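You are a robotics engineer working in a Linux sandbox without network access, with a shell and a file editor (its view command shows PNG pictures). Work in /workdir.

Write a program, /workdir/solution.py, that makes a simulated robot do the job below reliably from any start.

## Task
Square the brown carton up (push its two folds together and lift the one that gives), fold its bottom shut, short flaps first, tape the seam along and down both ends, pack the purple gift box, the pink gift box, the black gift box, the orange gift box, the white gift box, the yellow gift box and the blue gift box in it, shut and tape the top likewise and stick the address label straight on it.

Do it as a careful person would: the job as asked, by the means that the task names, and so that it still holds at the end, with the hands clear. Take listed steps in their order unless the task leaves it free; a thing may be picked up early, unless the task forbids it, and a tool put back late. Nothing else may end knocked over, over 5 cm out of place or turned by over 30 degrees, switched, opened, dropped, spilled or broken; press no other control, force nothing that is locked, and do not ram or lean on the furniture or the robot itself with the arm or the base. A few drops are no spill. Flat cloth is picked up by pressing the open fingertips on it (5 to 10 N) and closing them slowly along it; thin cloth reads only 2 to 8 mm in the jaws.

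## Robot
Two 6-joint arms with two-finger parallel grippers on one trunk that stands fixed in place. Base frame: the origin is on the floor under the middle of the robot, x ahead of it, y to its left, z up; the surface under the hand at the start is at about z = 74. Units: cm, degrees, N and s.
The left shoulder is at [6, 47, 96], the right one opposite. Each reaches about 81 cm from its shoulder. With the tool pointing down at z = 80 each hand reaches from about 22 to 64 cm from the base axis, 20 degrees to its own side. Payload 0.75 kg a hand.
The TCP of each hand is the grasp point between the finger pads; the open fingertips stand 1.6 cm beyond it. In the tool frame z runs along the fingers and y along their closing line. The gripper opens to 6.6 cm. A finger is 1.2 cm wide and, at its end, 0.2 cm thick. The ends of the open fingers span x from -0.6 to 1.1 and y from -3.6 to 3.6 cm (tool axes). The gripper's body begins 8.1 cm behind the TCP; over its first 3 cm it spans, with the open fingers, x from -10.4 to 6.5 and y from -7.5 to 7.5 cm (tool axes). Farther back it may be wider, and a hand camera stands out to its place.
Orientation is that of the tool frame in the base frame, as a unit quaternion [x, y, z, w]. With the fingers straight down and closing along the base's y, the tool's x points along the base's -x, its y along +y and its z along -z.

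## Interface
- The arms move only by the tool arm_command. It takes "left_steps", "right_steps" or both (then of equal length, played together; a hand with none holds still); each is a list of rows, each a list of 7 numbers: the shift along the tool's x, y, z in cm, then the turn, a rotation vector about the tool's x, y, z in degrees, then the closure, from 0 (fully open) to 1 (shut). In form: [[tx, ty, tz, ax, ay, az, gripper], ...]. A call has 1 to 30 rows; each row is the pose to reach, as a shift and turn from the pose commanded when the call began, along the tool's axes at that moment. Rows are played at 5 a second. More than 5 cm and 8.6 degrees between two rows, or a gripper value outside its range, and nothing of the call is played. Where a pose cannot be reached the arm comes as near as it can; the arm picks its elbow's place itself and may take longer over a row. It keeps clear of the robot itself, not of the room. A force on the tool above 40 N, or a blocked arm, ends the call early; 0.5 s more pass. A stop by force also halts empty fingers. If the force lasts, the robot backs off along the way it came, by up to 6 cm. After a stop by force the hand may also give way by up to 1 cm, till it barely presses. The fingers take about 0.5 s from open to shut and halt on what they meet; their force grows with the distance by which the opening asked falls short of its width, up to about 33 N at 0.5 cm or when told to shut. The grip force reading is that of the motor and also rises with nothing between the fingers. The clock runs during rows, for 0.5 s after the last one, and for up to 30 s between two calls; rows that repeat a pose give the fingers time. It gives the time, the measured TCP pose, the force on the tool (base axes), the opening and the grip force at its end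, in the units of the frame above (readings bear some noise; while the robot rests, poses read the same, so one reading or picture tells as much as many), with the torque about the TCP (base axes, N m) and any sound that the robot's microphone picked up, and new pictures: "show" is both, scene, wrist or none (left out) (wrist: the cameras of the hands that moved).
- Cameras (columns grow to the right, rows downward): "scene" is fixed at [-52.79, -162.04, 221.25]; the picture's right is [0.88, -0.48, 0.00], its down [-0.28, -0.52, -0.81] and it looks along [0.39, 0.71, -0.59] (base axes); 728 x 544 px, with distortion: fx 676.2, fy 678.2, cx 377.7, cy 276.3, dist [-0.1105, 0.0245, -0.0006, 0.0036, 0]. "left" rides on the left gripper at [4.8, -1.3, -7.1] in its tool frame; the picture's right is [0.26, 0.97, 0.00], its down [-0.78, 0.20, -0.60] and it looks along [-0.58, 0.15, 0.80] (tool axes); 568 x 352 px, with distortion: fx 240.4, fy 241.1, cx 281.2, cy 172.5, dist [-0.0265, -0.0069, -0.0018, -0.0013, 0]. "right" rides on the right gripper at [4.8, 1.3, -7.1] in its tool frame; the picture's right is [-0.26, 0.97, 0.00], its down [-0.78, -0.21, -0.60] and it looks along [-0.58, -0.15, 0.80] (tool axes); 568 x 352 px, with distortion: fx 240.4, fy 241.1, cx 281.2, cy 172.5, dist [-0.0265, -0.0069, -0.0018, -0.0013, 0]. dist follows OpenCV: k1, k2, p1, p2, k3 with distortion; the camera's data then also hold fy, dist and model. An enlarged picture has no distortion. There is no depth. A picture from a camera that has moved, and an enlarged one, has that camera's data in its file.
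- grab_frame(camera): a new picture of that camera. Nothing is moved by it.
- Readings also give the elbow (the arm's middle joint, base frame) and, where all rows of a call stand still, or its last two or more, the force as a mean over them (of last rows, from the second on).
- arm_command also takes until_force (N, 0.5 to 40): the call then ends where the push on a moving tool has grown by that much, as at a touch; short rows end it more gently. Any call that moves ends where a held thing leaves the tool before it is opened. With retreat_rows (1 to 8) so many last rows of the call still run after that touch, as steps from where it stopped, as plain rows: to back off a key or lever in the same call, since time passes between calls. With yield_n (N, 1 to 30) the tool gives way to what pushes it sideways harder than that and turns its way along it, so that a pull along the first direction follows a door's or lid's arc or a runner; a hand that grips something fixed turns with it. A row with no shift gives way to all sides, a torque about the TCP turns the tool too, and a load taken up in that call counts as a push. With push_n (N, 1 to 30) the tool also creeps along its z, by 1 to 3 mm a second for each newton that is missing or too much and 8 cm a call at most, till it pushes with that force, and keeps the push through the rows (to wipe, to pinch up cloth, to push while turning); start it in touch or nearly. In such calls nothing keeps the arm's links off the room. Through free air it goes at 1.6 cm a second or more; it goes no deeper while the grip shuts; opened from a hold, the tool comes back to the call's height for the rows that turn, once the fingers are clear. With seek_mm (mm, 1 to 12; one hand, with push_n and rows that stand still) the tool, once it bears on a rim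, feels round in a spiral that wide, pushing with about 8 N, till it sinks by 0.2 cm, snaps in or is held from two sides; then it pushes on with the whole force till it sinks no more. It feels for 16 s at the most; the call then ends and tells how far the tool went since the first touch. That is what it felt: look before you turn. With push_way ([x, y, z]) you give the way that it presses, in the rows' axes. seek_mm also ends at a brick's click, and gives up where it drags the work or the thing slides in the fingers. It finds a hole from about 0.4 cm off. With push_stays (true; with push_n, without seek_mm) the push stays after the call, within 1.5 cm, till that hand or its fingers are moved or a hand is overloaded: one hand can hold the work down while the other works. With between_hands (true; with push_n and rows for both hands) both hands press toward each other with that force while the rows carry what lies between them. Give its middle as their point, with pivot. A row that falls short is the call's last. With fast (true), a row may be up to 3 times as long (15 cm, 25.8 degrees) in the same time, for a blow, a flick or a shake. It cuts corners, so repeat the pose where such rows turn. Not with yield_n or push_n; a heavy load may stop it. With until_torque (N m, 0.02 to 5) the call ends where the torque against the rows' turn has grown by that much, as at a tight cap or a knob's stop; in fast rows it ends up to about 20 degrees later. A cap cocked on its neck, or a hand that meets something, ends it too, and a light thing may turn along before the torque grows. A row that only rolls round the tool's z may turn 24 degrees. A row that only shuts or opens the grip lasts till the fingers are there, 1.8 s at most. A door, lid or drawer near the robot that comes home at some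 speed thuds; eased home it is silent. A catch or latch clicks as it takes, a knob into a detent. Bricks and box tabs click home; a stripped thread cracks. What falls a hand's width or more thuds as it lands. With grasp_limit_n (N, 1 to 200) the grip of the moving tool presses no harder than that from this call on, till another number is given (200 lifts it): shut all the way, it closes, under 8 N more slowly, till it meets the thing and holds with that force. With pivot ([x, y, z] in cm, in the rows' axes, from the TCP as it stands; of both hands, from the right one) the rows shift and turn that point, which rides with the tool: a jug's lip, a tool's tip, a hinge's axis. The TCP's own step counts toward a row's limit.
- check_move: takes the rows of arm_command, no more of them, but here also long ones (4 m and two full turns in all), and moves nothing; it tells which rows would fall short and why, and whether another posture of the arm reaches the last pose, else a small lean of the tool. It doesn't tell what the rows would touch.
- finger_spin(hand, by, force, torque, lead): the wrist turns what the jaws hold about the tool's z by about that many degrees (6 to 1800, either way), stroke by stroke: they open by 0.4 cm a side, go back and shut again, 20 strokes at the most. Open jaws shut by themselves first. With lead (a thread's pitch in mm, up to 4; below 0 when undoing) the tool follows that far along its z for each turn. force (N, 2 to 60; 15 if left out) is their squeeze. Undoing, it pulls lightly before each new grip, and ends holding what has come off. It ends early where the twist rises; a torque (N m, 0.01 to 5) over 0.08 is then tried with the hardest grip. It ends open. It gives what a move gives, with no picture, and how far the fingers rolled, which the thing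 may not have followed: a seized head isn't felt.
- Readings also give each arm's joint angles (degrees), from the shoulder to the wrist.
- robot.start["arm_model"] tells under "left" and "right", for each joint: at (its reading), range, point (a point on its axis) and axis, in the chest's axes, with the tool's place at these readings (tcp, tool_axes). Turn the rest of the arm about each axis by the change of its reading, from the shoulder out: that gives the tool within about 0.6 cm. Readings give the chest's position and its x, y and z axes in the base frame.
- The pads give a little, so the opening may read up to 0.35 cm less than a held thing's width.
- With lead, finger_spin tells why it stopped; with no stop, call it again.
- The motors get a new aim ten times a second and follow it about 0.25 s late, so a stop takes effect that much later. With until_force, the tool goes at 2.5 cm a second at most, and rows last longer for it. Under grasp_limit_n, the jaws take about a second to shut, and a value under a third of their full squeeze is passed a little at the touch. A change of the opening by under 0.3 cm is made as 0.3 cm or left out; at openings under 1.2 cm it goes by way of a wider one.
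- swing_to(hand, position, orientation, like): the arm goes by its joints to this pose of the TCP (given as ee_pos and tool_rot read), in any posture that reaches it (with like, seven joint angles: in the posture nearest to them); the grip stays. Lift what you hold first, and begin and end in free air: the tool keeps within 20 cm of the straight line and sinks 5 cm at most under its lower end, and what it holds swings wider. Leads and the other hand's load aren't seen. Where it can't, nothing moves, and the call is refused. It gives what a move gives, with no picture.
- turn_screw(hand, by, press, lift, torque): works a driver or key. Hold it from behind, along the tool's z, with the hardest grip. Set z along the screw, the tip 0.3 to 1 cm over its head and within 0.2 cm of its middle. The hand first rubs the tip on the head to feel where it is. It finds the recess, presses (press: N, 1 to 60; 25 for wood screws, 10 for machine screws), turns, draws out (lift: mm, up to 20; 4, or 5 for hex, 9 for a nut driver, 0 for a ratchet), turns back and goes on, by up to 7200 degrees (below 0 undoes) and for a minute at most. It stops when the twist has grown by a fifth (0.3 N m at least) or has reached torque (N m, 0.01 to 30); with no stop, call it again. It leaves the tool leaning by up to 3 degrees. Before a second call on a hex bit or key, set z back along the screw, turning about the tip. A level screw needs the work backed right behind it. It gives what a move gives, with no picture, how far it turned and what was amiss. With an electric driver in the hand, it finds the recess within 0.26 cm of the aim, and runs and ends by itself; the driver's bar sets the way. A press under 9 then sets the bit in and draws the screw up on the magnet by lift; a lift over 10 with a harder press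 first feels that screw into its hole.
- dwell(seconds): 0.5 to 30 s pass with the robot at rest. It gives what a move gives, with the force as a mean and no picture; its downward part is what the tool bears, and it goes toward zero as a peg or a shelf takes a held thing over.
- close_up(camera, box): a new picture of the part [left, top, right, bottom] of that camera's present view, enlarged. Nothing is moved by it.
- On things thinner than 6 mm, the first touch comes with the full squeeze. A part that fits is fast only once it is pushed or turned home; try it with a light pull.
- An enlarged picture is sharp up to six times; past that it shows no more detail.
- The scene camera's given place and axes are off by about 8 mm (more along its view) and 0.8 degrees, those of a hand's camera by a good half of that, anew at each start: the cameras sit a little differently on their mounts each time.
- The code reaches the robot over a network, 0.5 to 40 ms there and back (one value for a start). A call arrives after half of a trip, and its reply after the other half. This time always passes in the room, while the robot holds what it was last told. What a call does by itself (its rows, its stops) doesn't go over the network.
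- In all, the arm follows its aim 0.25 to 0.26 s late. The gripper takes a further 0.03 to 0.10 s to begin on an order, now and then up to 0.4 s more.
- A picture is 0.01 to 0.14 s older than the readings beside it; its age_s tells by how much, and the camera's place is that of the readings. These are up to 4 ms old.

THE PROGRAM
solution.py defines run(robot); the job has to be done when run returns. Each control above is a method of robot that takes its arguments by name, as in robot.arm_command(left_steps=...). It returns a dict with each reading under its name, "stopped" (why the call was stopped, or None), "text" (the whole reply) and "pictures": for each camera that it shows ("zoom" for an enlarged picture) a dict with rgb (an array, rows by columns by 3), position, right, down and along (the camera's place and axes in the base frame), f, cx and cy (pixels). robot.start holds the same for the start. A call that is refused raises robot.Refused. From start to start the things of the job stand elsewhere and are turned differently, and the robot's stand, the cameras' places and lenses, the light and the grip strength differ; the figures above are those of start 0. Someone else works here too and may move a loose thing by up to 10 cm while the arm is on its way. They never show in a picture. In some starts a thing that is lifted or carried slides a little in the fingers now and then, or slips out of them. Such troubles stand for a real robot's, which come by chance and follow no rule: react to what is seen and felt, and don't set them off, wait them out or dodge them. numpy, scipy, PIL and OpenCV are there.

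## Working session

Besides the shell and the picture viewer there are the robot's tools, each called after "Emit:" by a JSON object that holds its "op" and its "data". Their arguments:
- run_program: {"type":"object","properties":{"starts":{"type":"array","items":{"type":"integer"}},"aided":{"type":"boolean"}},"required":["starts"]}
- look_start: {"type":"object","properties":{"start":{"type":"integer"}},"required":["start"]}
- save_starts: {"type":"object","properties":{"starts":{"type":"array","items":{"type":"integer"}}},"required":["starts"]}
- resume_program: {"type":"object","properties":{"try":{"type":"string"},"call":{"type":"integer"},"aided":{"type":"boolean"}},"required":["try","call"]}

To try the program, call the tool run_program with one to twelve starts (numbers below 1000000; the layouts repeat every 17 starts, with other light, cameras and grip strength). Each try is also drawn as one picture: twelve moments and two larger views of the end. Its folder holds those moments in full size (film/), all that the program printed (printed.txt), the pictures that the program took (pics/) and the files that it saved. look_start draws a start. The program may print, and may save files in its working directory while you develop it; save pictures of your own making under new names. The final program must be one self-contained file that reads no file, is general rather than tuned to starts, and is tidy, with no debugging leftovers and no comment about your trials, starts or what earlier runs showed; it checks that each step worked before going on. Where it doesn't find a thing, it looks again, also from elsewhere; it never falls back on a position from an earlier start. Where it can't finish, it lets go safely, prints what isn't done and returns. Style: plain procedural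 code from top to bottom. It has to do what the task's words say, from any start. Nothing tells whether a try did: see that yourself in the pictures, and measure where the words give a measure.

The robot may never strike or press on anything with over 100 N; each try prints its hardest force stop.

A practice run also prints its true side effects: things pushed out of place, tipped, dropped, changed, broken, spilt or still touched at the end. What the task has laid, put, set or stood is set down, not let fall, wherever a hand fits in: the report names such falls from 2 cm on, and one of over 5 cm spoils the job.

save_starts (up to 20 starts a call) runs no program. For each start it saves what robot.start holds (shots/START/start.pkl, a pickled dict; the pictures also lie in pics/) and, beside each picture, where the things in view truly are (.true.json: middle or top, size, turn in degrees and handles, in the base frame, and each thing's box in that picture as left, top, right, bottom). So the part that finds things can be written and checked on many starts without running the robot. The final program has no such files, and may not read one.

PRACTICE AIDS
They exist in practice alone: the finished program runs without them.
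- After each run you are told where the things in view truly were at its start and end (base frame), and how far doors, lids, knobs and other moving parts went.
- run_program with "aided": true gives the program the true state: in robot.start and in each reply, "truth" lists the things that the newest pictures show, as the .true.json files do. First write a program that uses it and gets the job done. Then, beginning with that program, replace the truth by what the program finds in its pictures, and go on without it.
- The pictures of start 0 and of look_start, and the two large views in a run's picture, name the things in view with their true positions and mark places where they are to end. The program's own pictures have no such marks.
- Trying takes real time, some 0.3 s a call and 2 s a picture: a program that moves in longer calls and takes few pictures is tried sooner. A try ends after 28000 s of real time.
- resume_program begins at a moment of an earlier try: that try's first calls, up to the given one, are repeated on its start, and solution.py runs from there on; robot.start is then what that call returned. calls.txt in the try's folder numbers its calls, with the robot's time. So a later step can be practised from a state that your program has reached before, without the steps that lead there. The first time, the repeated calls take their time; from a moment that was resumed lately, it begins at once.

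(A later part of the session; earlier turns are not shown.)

```bash
cd /workdir; cat parts.txt; wc -l src/*.py; cat src/base.py src/motion.py
```

```text
src/base.py src/motion.py src/room.py src/vision.py src/shapes.py src/survey.py src/gifts.py src/carton.py src/setup.py src/flaps.py src/tape.py src/pack.py src/label.py
   124 src/base.py
   101 src/carton.py
   145 src/dev.py
   104 src/flaps.py
   164 src/gifts.py
   123 src/label.py
   201 src/motion.py
   126 src/motion0.py
   216 src/motion1.py
    84 src/pack.py
   213 src/room.py
   257 src/setup.py
    49 src/shapes.py
   304 src/survey.py
   213 src/tape.py
   248 src/vision.py
  2672 total
import numpy as np
import cv2
from scipy.optimize import linear_sum_assignment
from scipy.spatial.transform import Rotation

HANDS = ("left", "right")
X, Y, UP = np.eye(3)
TABLE = 74.0
UPPER_ARM, FOREARM, HAND_LENGTH, ELBOW_OFFSET = 30.6, 30.0, 20.0, 11.27
JOINT_LOW = np.array([-175.0, -104.0, 2.0, -175.0, -105.0, -175.0])
JOINT_HIGH = np.array([175.0, 70.0, 178.0, 175.0, 126.0, 175.0])
SIDE = {"left": 1.0, "right": -1.0}
SHOULDER_PLAN = np.array([6.0, 47.0, 96.0])
SHOULDER = {hand: SHOULDER_PLAN * (1, SIDE[hand], 1) for hand in HANDS}


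def vec(*values):
    return np.array(values, float)


def unit(v):
    v = np.asarray(v, float)
    return v / np.linalg.norm(v)


def turn(axis, degrees):
    return Rotation.from_rotvec(unit(axis) * np.radians(degrees)).as_matrix()


def pose(position, axes=None):
    T = np.eye(4)
    T[:3, 3] = position
    if axes is not None:
        T[:3, :3] = axes
    return T


def inv(T):
    return pose(-T[:3, :3].T @ T[:3, 3], T[:3, :3].T)


def apply(T, points):
    return np.asarray(points, float) @ T[:3, :3].T + T[:3, 3]


def rotvec(R):
    return np.degrees(Rotation.from_matrix(R).as_rotvec())


def from_rotvec(v):
    return Rotation.from_rotvec(np.radians(v)).as_matrix()


def tool_axes(along, closing):
    """Tool frame with the fingers along `along`, closing as near to `closing` as can be."""
    z = unit(along)
    y = unit(np.asarray(closing, float) - z * np.dot(closing, z))
    return np.column_stack([np.cross(y, z), y, z])


def heading(degrees):
    return vec(np.cos(np.radians(degrees)), np.sin(np.radians(degrees)), 0.0)


def bearing_of(direction):
    return np.degrees(np.arctan2(direction[1], direction[0]))


def wrap(degrees, period=360.0):
    return (degrees + period / 2) % period - period / 2


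def blend(A, B, t):
    return pose(A[:3, 3] + t * (B[:3, 3] - A[:3, 3]),
                A[:3, :3] @ from_rotvec(t * rotvec(A[:3, :3].T @ B[:3, :3])))


def rot_x(d):
    c, s = np.cos(np.radians(d)), np.sin(np.radians(d))
    return np.array([[1, 0, 0], [0, c, -s], [0, s, c]])


def rot_y(d):
    c, s = np.cos(np.radians(d)), np.sin(np.radians(d))
    return np.array([[c, 0, s], [0, 1, 0], [-s, 0, c]])


def rot_z(d):
    c, s = np.cos(np.radians(d)), np.sin(np.radians(d))
    return np.array([[c, -s, 0], [s, c, 0], [0, 0, 1]])


def arm_frames(hand, q):
    """Elbow, wrist and tool pose for the six joint angles."""
    s = SIDE[hand]
    waist = rot_z(-s * q[0])
    elbow = SHOULDER[hand] + waist @ rot_y(q[1] + ELBOW_OFFSET) @ UP * UPPER_ARM
    fore = waist @ rot_y(q[1] + q[2])
    wrist = elbow + fore @ UP * FOREARM
    axes = fore @ rot_z(-s * q[3]) @ rot_y(q[4]) @ rot_z(-s * q[5])
    return elbow, wrist, pose(wrist + axes[:, 2] * HAND_LENGTH, axes)


def arm_postures(hand, T):
    """Both wrist postures (elbow up) that give this tool pose, each with its margin to the joint limits."""
    s = SIDE[hand]
    w = T[:3, 3] - T[:3, 2] * HAND_LENGTH - SHOULDER[hand]
    reach = np.linalg.norm(w)
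    cosine = (reach ** 2 - UPPER_ARM ** 2 - FOREARM ** 2) / (2 * UPPER_ARM * FOREARM)
    if abs(cosine) > 1:
        return []
    bend = np.arccos(cosine)
    upper = np.degrees(np.arctan2(np.hypot(w[0], w[1]), w[2])
                       - np.arctan2(FOREARM * np.sin(bend), UPPER_ARM + FOREARM * cosine))
    q = [-s * np.degrees(np.arctan2(w[1], w[0])), upper - ELBOW_OFFSET, np.degrees(bend) + ELBOW_OFFSET]
    M = (rot_z(-s * q[0]) @ rot_y(q[1] + q[2])).T @ T[:3, :3]
    pitch = np.degrees(np.arccos(np.clip(M[2, 2], -1, 1)))
    first, last = np.degrees(np.arctan2(M[1, 2], M[0, 2])), np.degrees(np.arctan2(M[2, 1], -M[2, 0]))
    out = []
    for a, b, c in ((first, pitch, last), (wrap(first + 180), -pitch, wrap(last + 180))):
        full = np.array(q + [-s * a, b, -s * c])
        margin = min((full - JOINT_LOW).min(), (JOINT_HIGH - full).min(), np.degrees(bend) - 10)
        out.append((full, margin))
    return out


# ---------------------------------------------------------------- arms

FRICTION = vec(0.12, 0.35, 0.37, 0.12, 0.16, 0.23)
SAG_GAIN = vec(0.0, 0.155, 0.08, 0.8, 0.4, 1.0)
SAG_BIAS = vec(0.0, 0.15, 0.0, 0.0, 0.0, 0.0)
GIVE = vec(1.0, 0.3, 0.45, 3.0, 1.5, 3.0)
TIP = vec(0.25, 0.0, 1.6)
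STATE = {}


class Trouble(Exception):
    """A step cannot be done or did not work."""


def joint_lines(hand, q):
    """The six joint axes, a point on each, and the tool pose."""
    elbow, wrist, T = arm_frames(hand, q)
    s = SIDE[hand]
    waist = rot_z(-s * q[0])
    fore = waist @ rot_y(q[1] + q[2])
    axes = np.array([-s * UP, waist[:, 1], waist[:, 1], -s * fore[:, 2],
                     (fore @ rot_z(-s * q[3]))[:, 1], -s * T[:3, 2]])
    return axes, np.array([SHOULDER[hand], SHOULDER[hand], elbow, wrist, wrist, wrist]), T


def torques(axes, points, place, force):
    return (np.cross((place - points) / 100, force) * axes).sum(1)


def lead(hand, q, slack, press):
    """By how much the joints' aim must lead them, against weight, friction and what the tool presses on."""
    axes, points, T = joint_lines(hand, q)
    weight = np.zeros(6)
    for kg, centre, joints in ((0.8, 0.3 * points[1] + 0.7 * points[2], 2), (0.75, 0.4 * points[2] + 0.6 * points[3], 3),
                               (0.9, apply(T, (-1, 0, -13)), 6)):
        weight[:joints] += torques(axes, points, centre, -9.81 * kg * UP)[:joints]
    sag = SAG_BIAS + SAG_GAIN * weight
    friction = FRICTION + vec(0, 0.53 * abs(sag[1]), 0, 0, 0, 0)
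    loads = [load for load in (STATE[hand]["load"], press) if load is not None]
    return friction * slack - sag + GIVE * sum(torques(axes, points, apply(T, p), f) for p, f in loads)


def motor_angles(hand):
    return np.delete(STATE["reply"][hand + "_joint angles"], 2)


def joints(hand):
    return motor_angles(hand) + STATE[hand]["offsets"]


def at(hand):
    return arm_frames(hand, joints(hand))[2]


def motor_pose(hand, q):
    """The pose that the robot has to be given for these joint angles."""
    return shifted(arm_frames(hand, q - STATE[hand]["offsets"])[2], SHOULDER_PLAN * (1, SIDE[hand], 1) - SHOULDER[hand])


def opening(hand):
    return STATE["reply"][hand + "_grip_width"]


def goal(hand):
    return STATE[hand]["goal"]


def shifted(T, shift):
    return pose(T[:3, 3] + shift, T[:3, :3])


def lag(hand, point=TIP):
    return apply(at(hand), point) - apply(goal(hand), point)


def put(point, place, axes):
    """The tool pose with these axes that brings this point of the tool to that place."""
    return pose(np.asarray(place, float) - axes @ np.asarray(point, float), axes)


def lean(direction, degrees):
    return -UP * np.cos(np.radians(degrees)) + unit(direction) * np.sin(np.radians(degrees))


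def posture(hand, T, near):
    """The joint angles for this pose that lie nearest to `near`, and their margin to the limits."""
    postures = arm_postures(hand, T)
    if not postures:
        return near, -99.0
    return min(postures, key=lambda p: np.abs(p[0] - near).sum())


def call(name, **arguments):
    reply = getattr(STATE["robot"], name)(**arguments)
    if "left_ee_pos" in reply:
        STATE["reply"] = reply
    return reply


def begin(robot):
    STATE.update(robot=robot, reply=robot.start)
    for hand in HANDS:
        STATE[hand] = dict(offsets=np.zeros(6), grip=0.0, busy=False, load=None, held=np.zeros((0, 4)), slack=np.zeros(6))
        STATE[hand].update(q=joints(hand), goal=at(hand), aim=at(hand))


def swing(hand, q):
    """Goes straight by the joints to these angles; it also puts the known aim in step with the robot's."""
    arm = STATE[hand]
    slack = np.clip((q - joints(hand)) / 0.5, -1, 1)
    aimed = q + lead(hand, q, slack, None)
    aim = motor_pose(hand, aimed)
    reply = call("swing_to", hand=hand, position=aim[:3, 3].tolist(), like=np.insert(aimed - arm["offsets"], 2, 0.0).tolist(),
                 orientation=Rotation.from_matrix(aim[:3, :3]).as_quat().tolist())
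    arm.update(goal=arm_frames(hand, q)[2], q=q, slack=slack, aim=aim)
    return not reply["stopped"]


def halt(stopped):
    """A stop changes the robot's aim for both hands: the stopped ones stay where they are, and the other takes up its goal again."""
    STATE["stop"] = STATE["reply"]["stopped"] or "out of reach"
    print("stopped:", STATE["stop"])
    for hand in HANDS:
        STATE[hand]["halted"] = at(hand)
        swing(hand, joints(hand) if hand in stopped else STATE[hand]["q"])
    return False


def steps_needed(starts, ends, cm, degrees):
    steps = [inv(A) @ B for A, B in zip(starts, ends)]
    longest = max(max(np.linalg.norm(s[:3, 3]) / cm, np.linalg.norm(rotvec(s[:3, :3])) / degrees) for s in steps)
    return max(1, int(np.ceil(longest - 1e-6)))


def next_row(hand, last, T, press):
    q, margin = posture(hand, T, last["q"])
    if margin < -3:
        raise Trouble("the %s hand cannot reach %s" % (hand, T[:3, 3].round()))
    slack = np.clip(last["slack"] + (q - last["q"]) / 0.15, -1, 1)
    return dict(goal=T, q=q, slack=slack, aim=motor_pose(hand, q + lead(hand, q, slack, press)))


def plan_rows(ways, cm, degrees, press):
    """Cuts the hands' ways into short rows that are played together."""
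    rows = [{hand: STATE[hand] for hand in ways}]
    for k in range(max(len(way) for way in ways.values())):
        starts = {hand: rows[-1][hand]["goal"] for hand in ways}
        ends = {hand: way[min(k, len(way) - 1)] for hand, way in ways.items()}
        count = steps_needed(starts.values(), ends.values(), cm, degrees)
        for i in range(count):
            last, row = rows[-1], {}
            for hand in ways:
                pressing = press[hand][k] if isinstance(press.get(hand), list) else press.get(hand)
                row[hand] = next_row(hand, last[hand], blend(starts[hand], ends[hand], (i + 1) / count), pressing)
            parts = steps_needed([last[hand]["aim"] for hand in ways], [row[hand]["aim"] for hand in ways], 4.8, 8.3)
            rows += [{hand: dict(row[hand], aim=blend(last[hand]["aim"], row[hand]["aim"], (j + 1) / parts)) for hand in ways}
                     for j in range(parts)]
    return rows[1:]


def move(left=None, right=None, cm=3.0, degrees=6.5, press=None, hold=0, **options):
    """Takes the hands through poses in straight lines. `press` gives, by hand, a point of the tool and its force."""
    ways = {hand: way if isinstance(way, list) else [way] for hand, way in zip(HANDS, (left, right)) if way is not None}
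    rows = plan_rows(ways, cm, degrees, press or {})
    rows += rows[-1:] * hold
    for first in range(0, len(rows), 30):
        part, steps = rows[first:first + 30], {}
        for hand in ways:
            relative = [inv(STATE[hand]["aim"]) @ row[hand]["aim"] for row in part]
            steps[hand + "_steps"] = [[*T[:3, 3].tolist(), *rotvec(T[:3, :3]).tolist(), STATE[hand]["grip"]] for T in relative]
        reply = call("arm_command", **steps, **options)
        for hand in ways:
            STATE[hand].update(part[-1][hand])
        if reply["stopped"] or "out of reach" in reply["text"]:
            return halt(ways)
    return True


def land(hand, T):
    """Lowers the hand slowly to this pose, or till it touches."""
    move(**{hand: T}, cm=0.25, until_force=15)


def fingers(hand, closure, rows=3, **options):
    STATE[hand]["grip"] = closure
    call("arm_command", **{hand + "_steps": [[0, 0, 0, 0, 0, 0, closure]] * rows}, **options)


def follow(hand, way):
    """For each posture that the way can begin in: the joint angles all along it, and their least margin to the limits."""
    for q, margin in arm_postures(hand, way[0]):
        postures = [q]
        for A, B in zip(way, way[1:]):
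            count = steps_needed([A], [B], 3.0, 6.0) if margin > -5 else 0
            for i in range(count):
                q, room = posture(hand, blend(A, B, (i + 1) / count), postures[-1])
                margin = min(margin, room, 40 - np.abs(q - postures[-1]).max())
                postures.append(q)
        yield postures, margin
```

```bash
cd /workdir; cat src/carton.py src/flaps.py src/dev.py
```

```text
# ---------------------------------------------------------------- the opened carton

# Its frame: x along the seam, toward the right arm; z toward the flaps that are being worked on.
HALF, SHORT_HINGE, FLAP, BOARD = vec(12.15, 8.7, 5.05), 4.7, 8.6, 0.175
TOP = HALF[2] + BOARD
FLAPS = dict(near=Y, far=-Y, lefthand=X, righthand=-X)
SHELL = ("walls", *FLAPS)
CARTON = dict(lying=True, bottom=False, taped=False, numbers=np.zeros(8))


def upright_pose(x, y, yaw):
    return flat_pose(x, y, yaw, TABLE + HALF[2] + (BOARD if CARTON["bottom"] else FLAP))


def carton_pose(x, y, yaw, shear=0.0):
    """The middle of the carton. Lying, it is placed by the wall that it lies on."""
    if CARTON["lying"]:
        return flat_pose(x, y, yaw) @ pose(rot_y(shear) @ UP * HALF[1] + BOARD * UP, rot_x(90))
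    return upright_pose(x, y, yaw)


def carton_now():
    return carton_pose(*CARTON["numbers"][:4])


def hinge_of(flap, shear=0.0):
    """The frame of a flap's crease in the carton's frame, with y inward; and half its length."""
    inward, skew = FLAPS[flap], rot_z(-shear)
    if inward[1]:
        return pose(-skew @ inward * HALF[1] + HALF[2] * UP, tool_axes(UP, inward)), HALF[0]
    return pose(-inward * HALF[0] + SHORT_HINGE * UP, tool_axes(UP, skew @ inward)), HALF[1]


def carton_parts(x, y, yaw, shear, *angles):
    C, parts = carton_pose(x, y, yaw, shear), dict(walls=[])
    for flap, angle in zip(FLAPS, angles):
        H, half = hinge_of(flap, shear)
        parts[flap] = [block(C @ H @ pose((0, 0, 0), rot_x(-angle)), (0.25 - half, -BOARD, 0), (half - 0.25, BOARD, FLAP))]
        parts["walls"].append(block(C @ H, (-half, -BOARD, -2 * H[2, 3] - FLAP * (not CARTON["bottom"])), (half, BOARD, 0)))
    if CARTON["bottom"]:
        parts["walls"].append(block(C, -HALF - (0, 0, BOARD), HALF * (1, 1, -1) + (0, 0, 3 * BOARD)))
    return parts


def carton_solids(*numbers):
    return sum(carton_parts(*numbers).values(), [])


def expect(**changes):
    """Notes what has been done to the carton: its place (x, y, yaw), its shear or the angles of its flaps."""
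    numbers = CARTON["numbers"].copy()
    for name, value in changes.items():
        numbers[slice(3) if name == "place" else 3 + ("shear", *FLAPS).index(name)] = value
    CARTON["numbers"] = numbers
    ROOM.update(carton_parts(*numbers))


def angle_of(flap):
    return CARTON["numbers"][3 + ("shear", *FLAPS).index(flap)]


def fit_carton(views, reach, unsure):
    """The carton's numbers as the views show them, and the share of its edges that are met. `unsure` gives ranges of angles."""
    numbers, others = CARTON["numbers"], lying_about() + [block(carton_now(), (-13, -2.4, TOP), (13, 2.4, TOP + 0.2))] * CARTON["taped"]
    numbers = search(views, carton_solids, varied(numbers, 2, np.linspace(-3, 3, 7) * min(reach, 8) ** 0.8), reach, max(0.6, reach / 9), others)[0]
    for name, (low, high) in unsure.items():
        index = 3 + ("shear", *FLAPS).index(name)
        numbers = search(views, carton_solids, varied(numbers, index, np.arange(low, high + 1, 4) - numbers[index]), 1.0 * (index == 3), 0.5, others)[0]
    return fit_edges(views, lambda x: carton_solids(*x), numbers, (1, 1, 3, 4, 6, 6, 6, 6), (7, 5, 3, 2), others=others)[::2]


def inspect(reach=3.0, instead=(), **unsure):
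    """Looks at the carton with all cameras and notes how it stands: about as expected, or else in one of the other states."""
    states = [dict(CARTON), *instead]
    for bearing, tilt, further in ((0, 35, reach), (50, 30, 12.0), (-50, 30, 20.0)):
        middle = carton_now()[:3, 3] + 3 * UP
        views = [peek(hand, middle, bearing, tilt, distance=36) for hand in HANDS] + [zoom(middle, 22 + further)]
        fits = []
        for state in states:
            CARTON.update(state)
            fits.append((*fit_carton(views, further, unsure), state))
        numbers, share, state = max(fits, key=lambda fit: fit[1])
        print("inspect", numbers.round(1), [round(fit[1], 2) for fit in fits])
        CARTON.update(dict(state, numbers=numbers) if share > 0.4 else states[0])
        expect()
        if share > 0.4:
            return views
    raise Trouble("the carton is not as it should be")


def glance(hand):
    """Notes how the carton has shifted, without moving the hands."""
    views = [look(hand), zoom(carton_now()[:3, 3], 26)]
    for reach in (3.0, 12.0):
        numbers, share = fit_carton(views, reach, {})
        print("glance", numbers.round(1), round(share, 2))
        if share > 0.35:
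            return expect(place=numbers[:3])
    raise Trouble("the carton is not as it should be")


# ---------------------------------------------------------------- flaps

def on_flap(flap, angles, radii, along=0.0, side=1):
    """Places for a fingertip beside a flap at these angles: outside it (side 1) or inside (-1), `along` the carton's x or y."""
    H = carton_now() @ hinge_of(flap, angle_of("shear"))[0]
    along *= np.cross(FLAPS[flap], UP).sum()
    return [apply(H, rot_x(-angle) @ (along, -0.5 * side, radius)) for angle, radius in np.broadcast(angles, radii)]


def inward(flap):
    return carton_now()[:3, :3] @ FLAPS[flap]


def short_way(flap, rolls, last, along=0.0):
    """A shut hand folds a short flap, and on into the carton; on the way it turns from the first roll to the second."""
    angles, way = np.linspace(min(angle_of(flap), 0) - 20, last, 20), []
    for angle, place in zip(angles, on_flap(flap, angles, np.interp(angles, (20, 80), (7.0, 6.0)), along)):
        axes = tool_axes(-UP, rot_z(np.interp(angle, (35, 100), rolls)) @ inward(flap))
        way.append(put(TIP, place, turn(np.cross(inward(flap), UP), np.interp(angle, (0, 90, 165), (30, 20, -12))) @ axes))
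    return [shifted(way[0], 2 * UP - 2 * inward(flap))] + way


def back_out(way, flap):
    """The way back from a folded short flap."""
    return way[11:][::-1] + [shifted(way[11], 7 * UP - 2 * inward(flap))]


def crease_short_flaps():
    """Folds both short flaps so far in that they stay shut."""
    for attempt in range(3):
        for hand in HANDS:
            fingers(hand, 1.0)
        ways = {hand: [short_way(hand + "hand", rolls, 170) for rolls in ((0, -58), (-180, -122))] for hand in HANDS}
        left, right = set_out_both(ways, SHELL)
        move(left[1:], right[1:], cm=1.0)
        call("dwell", seconds=6)
        move(back_out(left, "lefthand"), back_out(right, "righthand"))
        expect(lefthand=92, righthand=92, shear=0)
        inspect(lefthand=(0, 110), righthand=(0, 110))
        if min(angle_of("lefthand"), angle_of("righthand")) > 84:
            return
    raise Trouble("the short flaps would not stay down")


def long_ways(flap, last=110):
    """A shut hand folds a long flap from outside, and ends bearing on it."""
    angles = np.linspace(min(angle_of(flap), 0) - 20, last, 16)
    ways = [[put(TIP, place, tool_axes(lean(rot_z(slant) @ inward(flap), slope), flip * np.cross(inward(flap), UP)))
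             for place in on_flap(flap, angles, 6.0, -2.5)] for slope, slant in ((36, 0), (44, 0), (44, 15), (44, 30), (52, 30)) for flip in (1, -1)]
    return [[shifted(way[0], 2 * UP - inward(flap))] + way for way in ways]


def holding_ways(first, along):
    """The open left hand brings the far flap down with one finger; the other one lands on the near flap."""
    ways = []
    for slope, slant, flip in [(slope, slant, flip) for slope in (48, 56) for slant in (38, 50) for flip in (1, -1)]:
        way_in = rot_z(slant) @ inward("far")
        across = np.cross(way_in, UP)
        way = [put(TIP, place + 3.45 * across, tool_axes(lean(way_in, slope), flip * across))
               for place in on_flap("far", np.linspace(first, 95, 8), 6.6, along)]
        ways.append([shifted(way[0], 3 * UP - 2 * way_in)] + way + [shifted(way[-1], -1.6 * UP)])
    return ways


def hold_both():
    """While the right hand keeps the near flap down, the left one takes over both long flaps."""
    tip, outward = apply(goal("right"), TIP), -inward("near")
    flatter = put(TIP, (*tip[:2], carton_now()[2, 3] + HALF[2] - 0.7), turn(np.cross(UP, outward), 18) @ goal("right")[:3, :3])
    move(shifted(goal("left"), 10 * UP - 5 * inward("far")), flatter)
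    expect(near=90, far=45)
    fingers("left", 0.0)
    move(left=set_out("left", holding_ways(25, 8.5) + holding_ways(25, 7.0), SHELL, gap=0.5)[1:], cm=1.0)
    expect(far=90)
    STATE["left"]["busy"] = True
    move(right=shifted(goal("right"), 10 * UP + 8 * outward))


def fold_long_flaps():
    """Folds both long flaps at once, so that the light carton stays where it is."""
    left, right = set_out_both(dict(left=long_ways("far"), right=long_ways("near")), SHELL, gap=0.8)
    move(left[1:], right[1:], cm=1.0)
    hold_both()


def fold_top_flaps():
    """Creases the right short flap; the left one lies on the gift boxes and is held till the near long flap keeps it down."""
    for hand in HANDS:
        fingers(hand, 1.0)
    ways = dict(left=[short_way("lefthand", (roll, roll), 96, 4.0) for roll in (45, -135, 20, -160)],
                right=[short_way("righthand", (roll, roll), 170, 3.0) for roll in (58, -58, 122, -122)])
    left, right = set_out_both(ways, ("walls", "lefthand", "righthand"), gap=0.8)
    move(left[1:], right[1:], cm=1.0)
    call("dwell", seconds=10)
    move(right=back_out(right, "righthand"))
    clamp = put(TIP, apply(left[-1], TIP), turn(inward("lefthand") + 0.5 * inward("near"), -16) @ left[-1][:3, :3])
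    move(left=[clamp, shifted(clamp, -2.4 * UP)], cm=0.7)
    expect(lefthand=98, righthand=96)
    move(right=set_out("right", long_ways("near"), SHELL, gap=0.8)[1:], cm=1.0)
    expect(near=90)
    move(left=shifted(clamp, 12 * UP - 4 * inward("lefthand")))
    move(left=set_out("left", long_ways("far"), SHELL, gap=0.8)[1:], cm=1.0)
    hold_both()


import pickle, os, glob, copy
from PIL import Image
np.set_printoptions(precision=2, suppress=True, linewidth=200)
DEV = dict(n=0, log=[])
_call = call

def call(name, **arguments):
    reply = _call(name, **arguments)
    DEV["n"] += 1
    if reply.get("stopped") and name != "arm_command": print(DEV["n"], name, "stopped", reply["stopped"])
    if reply.get("truth"): DEV["truth"] = reply["truth"]
    return reply

_move = move
def move(*a, **k):
    ok = _move(*a, **k)
    r = STATE["reply"]
    for h in HANDS:
        if k.get(h) is not None and ok:
            s = STATE[h]
            DEV["log"].append((h, s["q"], posture(h, s["aim"], s["q"])[0], posture(h, at(h), s["q"])[0], s["slack"], r[h + "_wrist_force"], r[h + "_ft_torque"], DEV["n"], s["load"]))
    return ok

def show(h, tag=""):
    r = STATE["reply"]; T = at(h); A = goal(h)
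    print(DEV["n"], tag, h[0], "pos", T[:3, 3].round(1), "lag", lag(h).round(1), "rot", rotvec(T[:3, :3] @ A[:3, :3].T).round(1), "F", np.round(r[h + "_wrist_force"]), "w", r[h + "_grip_width"], "q", joints(h).round().astype(int))

def dproject(p, X):
    d = np.atleast_2d(X) - p["position"]
    z = d @ p["along"]
    x, y = d @ p["right"] / z, d @ p["down"] / z
    return np.column_stack([p["cx"] + p["f"] * x, p["cy"] + p.get("fy", p["f"]) * y])

def snap(cam, name=None, box=None):
    r = call("grab_frame", camera=cam) if box is None else call("close_up", camera=cam, box=[int(b) for b in box])
    p = next(iter(r["pictures"].values()))
    name = "%s%03d" % (name or cam[0], DEV["n"])
    Image.fromarray(p["rgb"]).save(name + ".png")
    pickle.dump(p | {"truth": r.get("truth"), "tools": {h: at(h) for h in HANDS}, "q": {h: motor_angles(h) for h in HANDS}, "w": {h: opening(h) for h in HANDS}, "slack": {h: STATE[h]["slack"] for h in HANDS}}, open(name + ".pkl", "wb"))
    return p

def dzoom(X, radius=25):
    p = DEV.get("scene") or STATE["robot"].start["pictures"]["scene"]
    u, v = dproject(p, X)[0]
    r = radius * p["f"] / np.linalg.norm(X - p["position"])
    return snap("scene", "z", [max(0, u - r * 1.33), max(0, v - r), min(727, u + r * 1.33), min(543, v + r)])

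def things():
    t = DEV.get("truth") or STATE["robot"].start["truth"]
    return t["things"] if isinstance(t, dict) else t

def truth(name):
    return next((x for x in things() if x["name"] == name), None)

def angles(X=None, radius=25):
    snap("scene") if X is None else dzoom(np.asarray(X, float), radius)
    short = lambda s: "".join(w[0] for w in s.replace("brown carton", "").replace("bottom", "B").replace("top", "T").replace("flap", "").replace("wall", "W").replace("red tape", "").split()) or "C"
    print("   ", DEV["n"], "; ".join("%s %s" % (short(x["name"]), "%d" % x["now"] if "now" in x else (x.get("centre", x.get("top")), x.get("yaw"), x.get("tilt"))) for x in sorted(things(), key=lambda x: x["name"]) if "carton" in x["name"] or "tape" in x["name"]))

_view_of = view_of
def view_of(picture, hand=None):
    v = _view_of(picture, hand)
    name = "%s%03d" % (hand[0] if hand else "S" if "dist" in picture and np.any(picture["dist"]) else "z", DEV["n"])
    if "robot" in STATE and DEV.get("save", True):
        pickle.dump(picture | {"truth": DEV.get("truth"), "q": {h: motor_angles(h) for h in HANDS}, "w": {h: opening(h) for h in HANDS}, "cal": calib()}, open(name + ".pkl", "wb"))
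        Image.fromarray(picture["rgb"]).save(name + ".png")
    v["file"] = name
    return v

def calib():
    return copy.deepcopy(dict(mount=MOUNT, shoulder=SHOULDER, offsets={h: STATE[h]["offsets"] for h in HANDS}, places=PLACES, room=ROOM, carton=CARTON, gun=GUN, held={h: STATE[h]["held"] for h in HANDS}))

def versus():
    """Found places against the truth."""
    T = {t["name"]: t for t in things()}; out = []
    for n, p in PLACES.items():
        t = next((t for k, t in T.items() if "yaw" in t and "centre" in t and (k == "brown carton" if n == "carton" else n + " gift" in k if n in GIFTS else k.endswith(n))), None)
        if t: out.append("%s %.1f %.1f %.0f" % (n[:3], p[0] - t["centre"][0], p[1] - t["centre"][1], wrap(p[2] - t["yaw"], 90 if n in GIFTS else 360)))
    print("   vs truth:", "; ".join(out))

def checkpoint(**extra):
    keep = {k: v for k, v in STATE.items() if k != "robot"}
    keep["reply"] = {k: v for k, v in keep["reply"].items() if k != "pictures"}
    pickle.dump(dict(state=keep, n=DEV["n"], truth=DEV.get("truth"), scene=DEV.get("scene") or STATE["robot"].start["pictures"]["scene"], extra=extra, cal=calib()), open("ck%d.pkl" % DEV["n"], "wb"))
    print("CHECKPOINT", DEV["n"])

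def resume(robot, run, n):
    c = pickle.load(open("/workdir/runs/%03d_start%s/ck%d.pkl" % (run, DEV.get("start") or os.getcwd().split("start")[-1], n), "rb"))
    if "state" in c: STATE.update(c["state"])
    else:
        STATE["reply"] = c["last"]
        for h in HANDS: STATE[h] = dict(q=c["q"][h], grip=c["grip"][h], load=None, slack=c["slack"][h], goal=c["goal"][h], aim=c["aim"][h])
    STATE["robot"] = robot
    for h in HANDS: STATE[h].setdefault("busy", False)
    if "cal" in c:
        for d, k in ((MOUNT, "mount"), (SHOULDER, "shoulder"), (PLACES, "places"), (ROOM, "room"), (CARTON, "carton"), (GUN, "gun")): d.update(c["cal"].get(k, {}))
    DEV.update(n=c["n"], scene=c["scene"], truth=c.get("truth"))
    return c["extra"]

def run(robot):
    try:
        trial(robot)
    except (Trouble, robot.Refused) as e:
        import traceback; print("TROUBLE", DEV["n"], e, [f.name for f in traceback.extract_tb(e.__traceback__)][2:]); checkpoint(); snap("scene")
    pickle.dump(DEV["log"], open("log.pkl", "wb"))
    print(" " * 2500)

def state(tag=""):
    """The carton as believed, against the truth."""
    print(tag, "believed", CARTON["numbers"].round(1))
    angles(carton_now()[:3, 3], 28)

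def start_or_resume(robot, run=None, n=None):
    if run: return resume(robot, run, n)
    begin(robot); mount_cameras(); furnish()
    STATE["scene"] = view_of(robot.start["pictures"]["scene"])
    survey(); GUN['home'] = PLACES['gun']; checkpoint()

if False:
    _roll = roll
    def roll(*places):
        for p in (places if DEV.get("slow") else [None]):
            _roll(*([p] if p else places)); C = inv(carton_now()); K0 = gun_in_tool(*GUN["seat"])
            print("  ", DEV["n"], "cmd", np.round(p or places[-1], 1), "read", (apply(C @ at("right") @ K0, ROLLER) - TOP * UP).round(1), "w", opening("right"), "left lag", (C[:3, :3] @ lag("left")).round(1))

def gifts_truth(names=GIFTS):
    C = inv(carton_now()); out = []
    for n in names:
        t = truth(n + " gift box")
        if t: out.append("%s %s y%d t%d" % (n[:3], apply(C, t["centre"]).round(1), wrap(t["yaw"] - CARTON["numbers"][2], 90), t.get("tilt", 0)))
    t = truth("brown carton inside")
    print("   in C:", "; ".join(out), t and (apply(C, t["top"]).round(1), t["yaw"]))


STEPS = "lay_ready square stand_up crease_short_flaps fold_long_flaps tape_shut tip_over stand_up pack_all fold_top_flaps tape_shut stick_label".split()
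def whole(robot, run=None, n=None, last=99):
    first = (start_or_resume(robot, run, n) or {}).get("step", 0)
    if not run: versus()
    for k, step in list(enumerate(STEPS))[first:last]:
        DEV["step"] = step
        globals()[step]()
        print("==", k, step, "t=%d" % STATE["reply"]["time_s"], end=" "); checkpoint(step=k + 1)
    print("ALL DONE")
```

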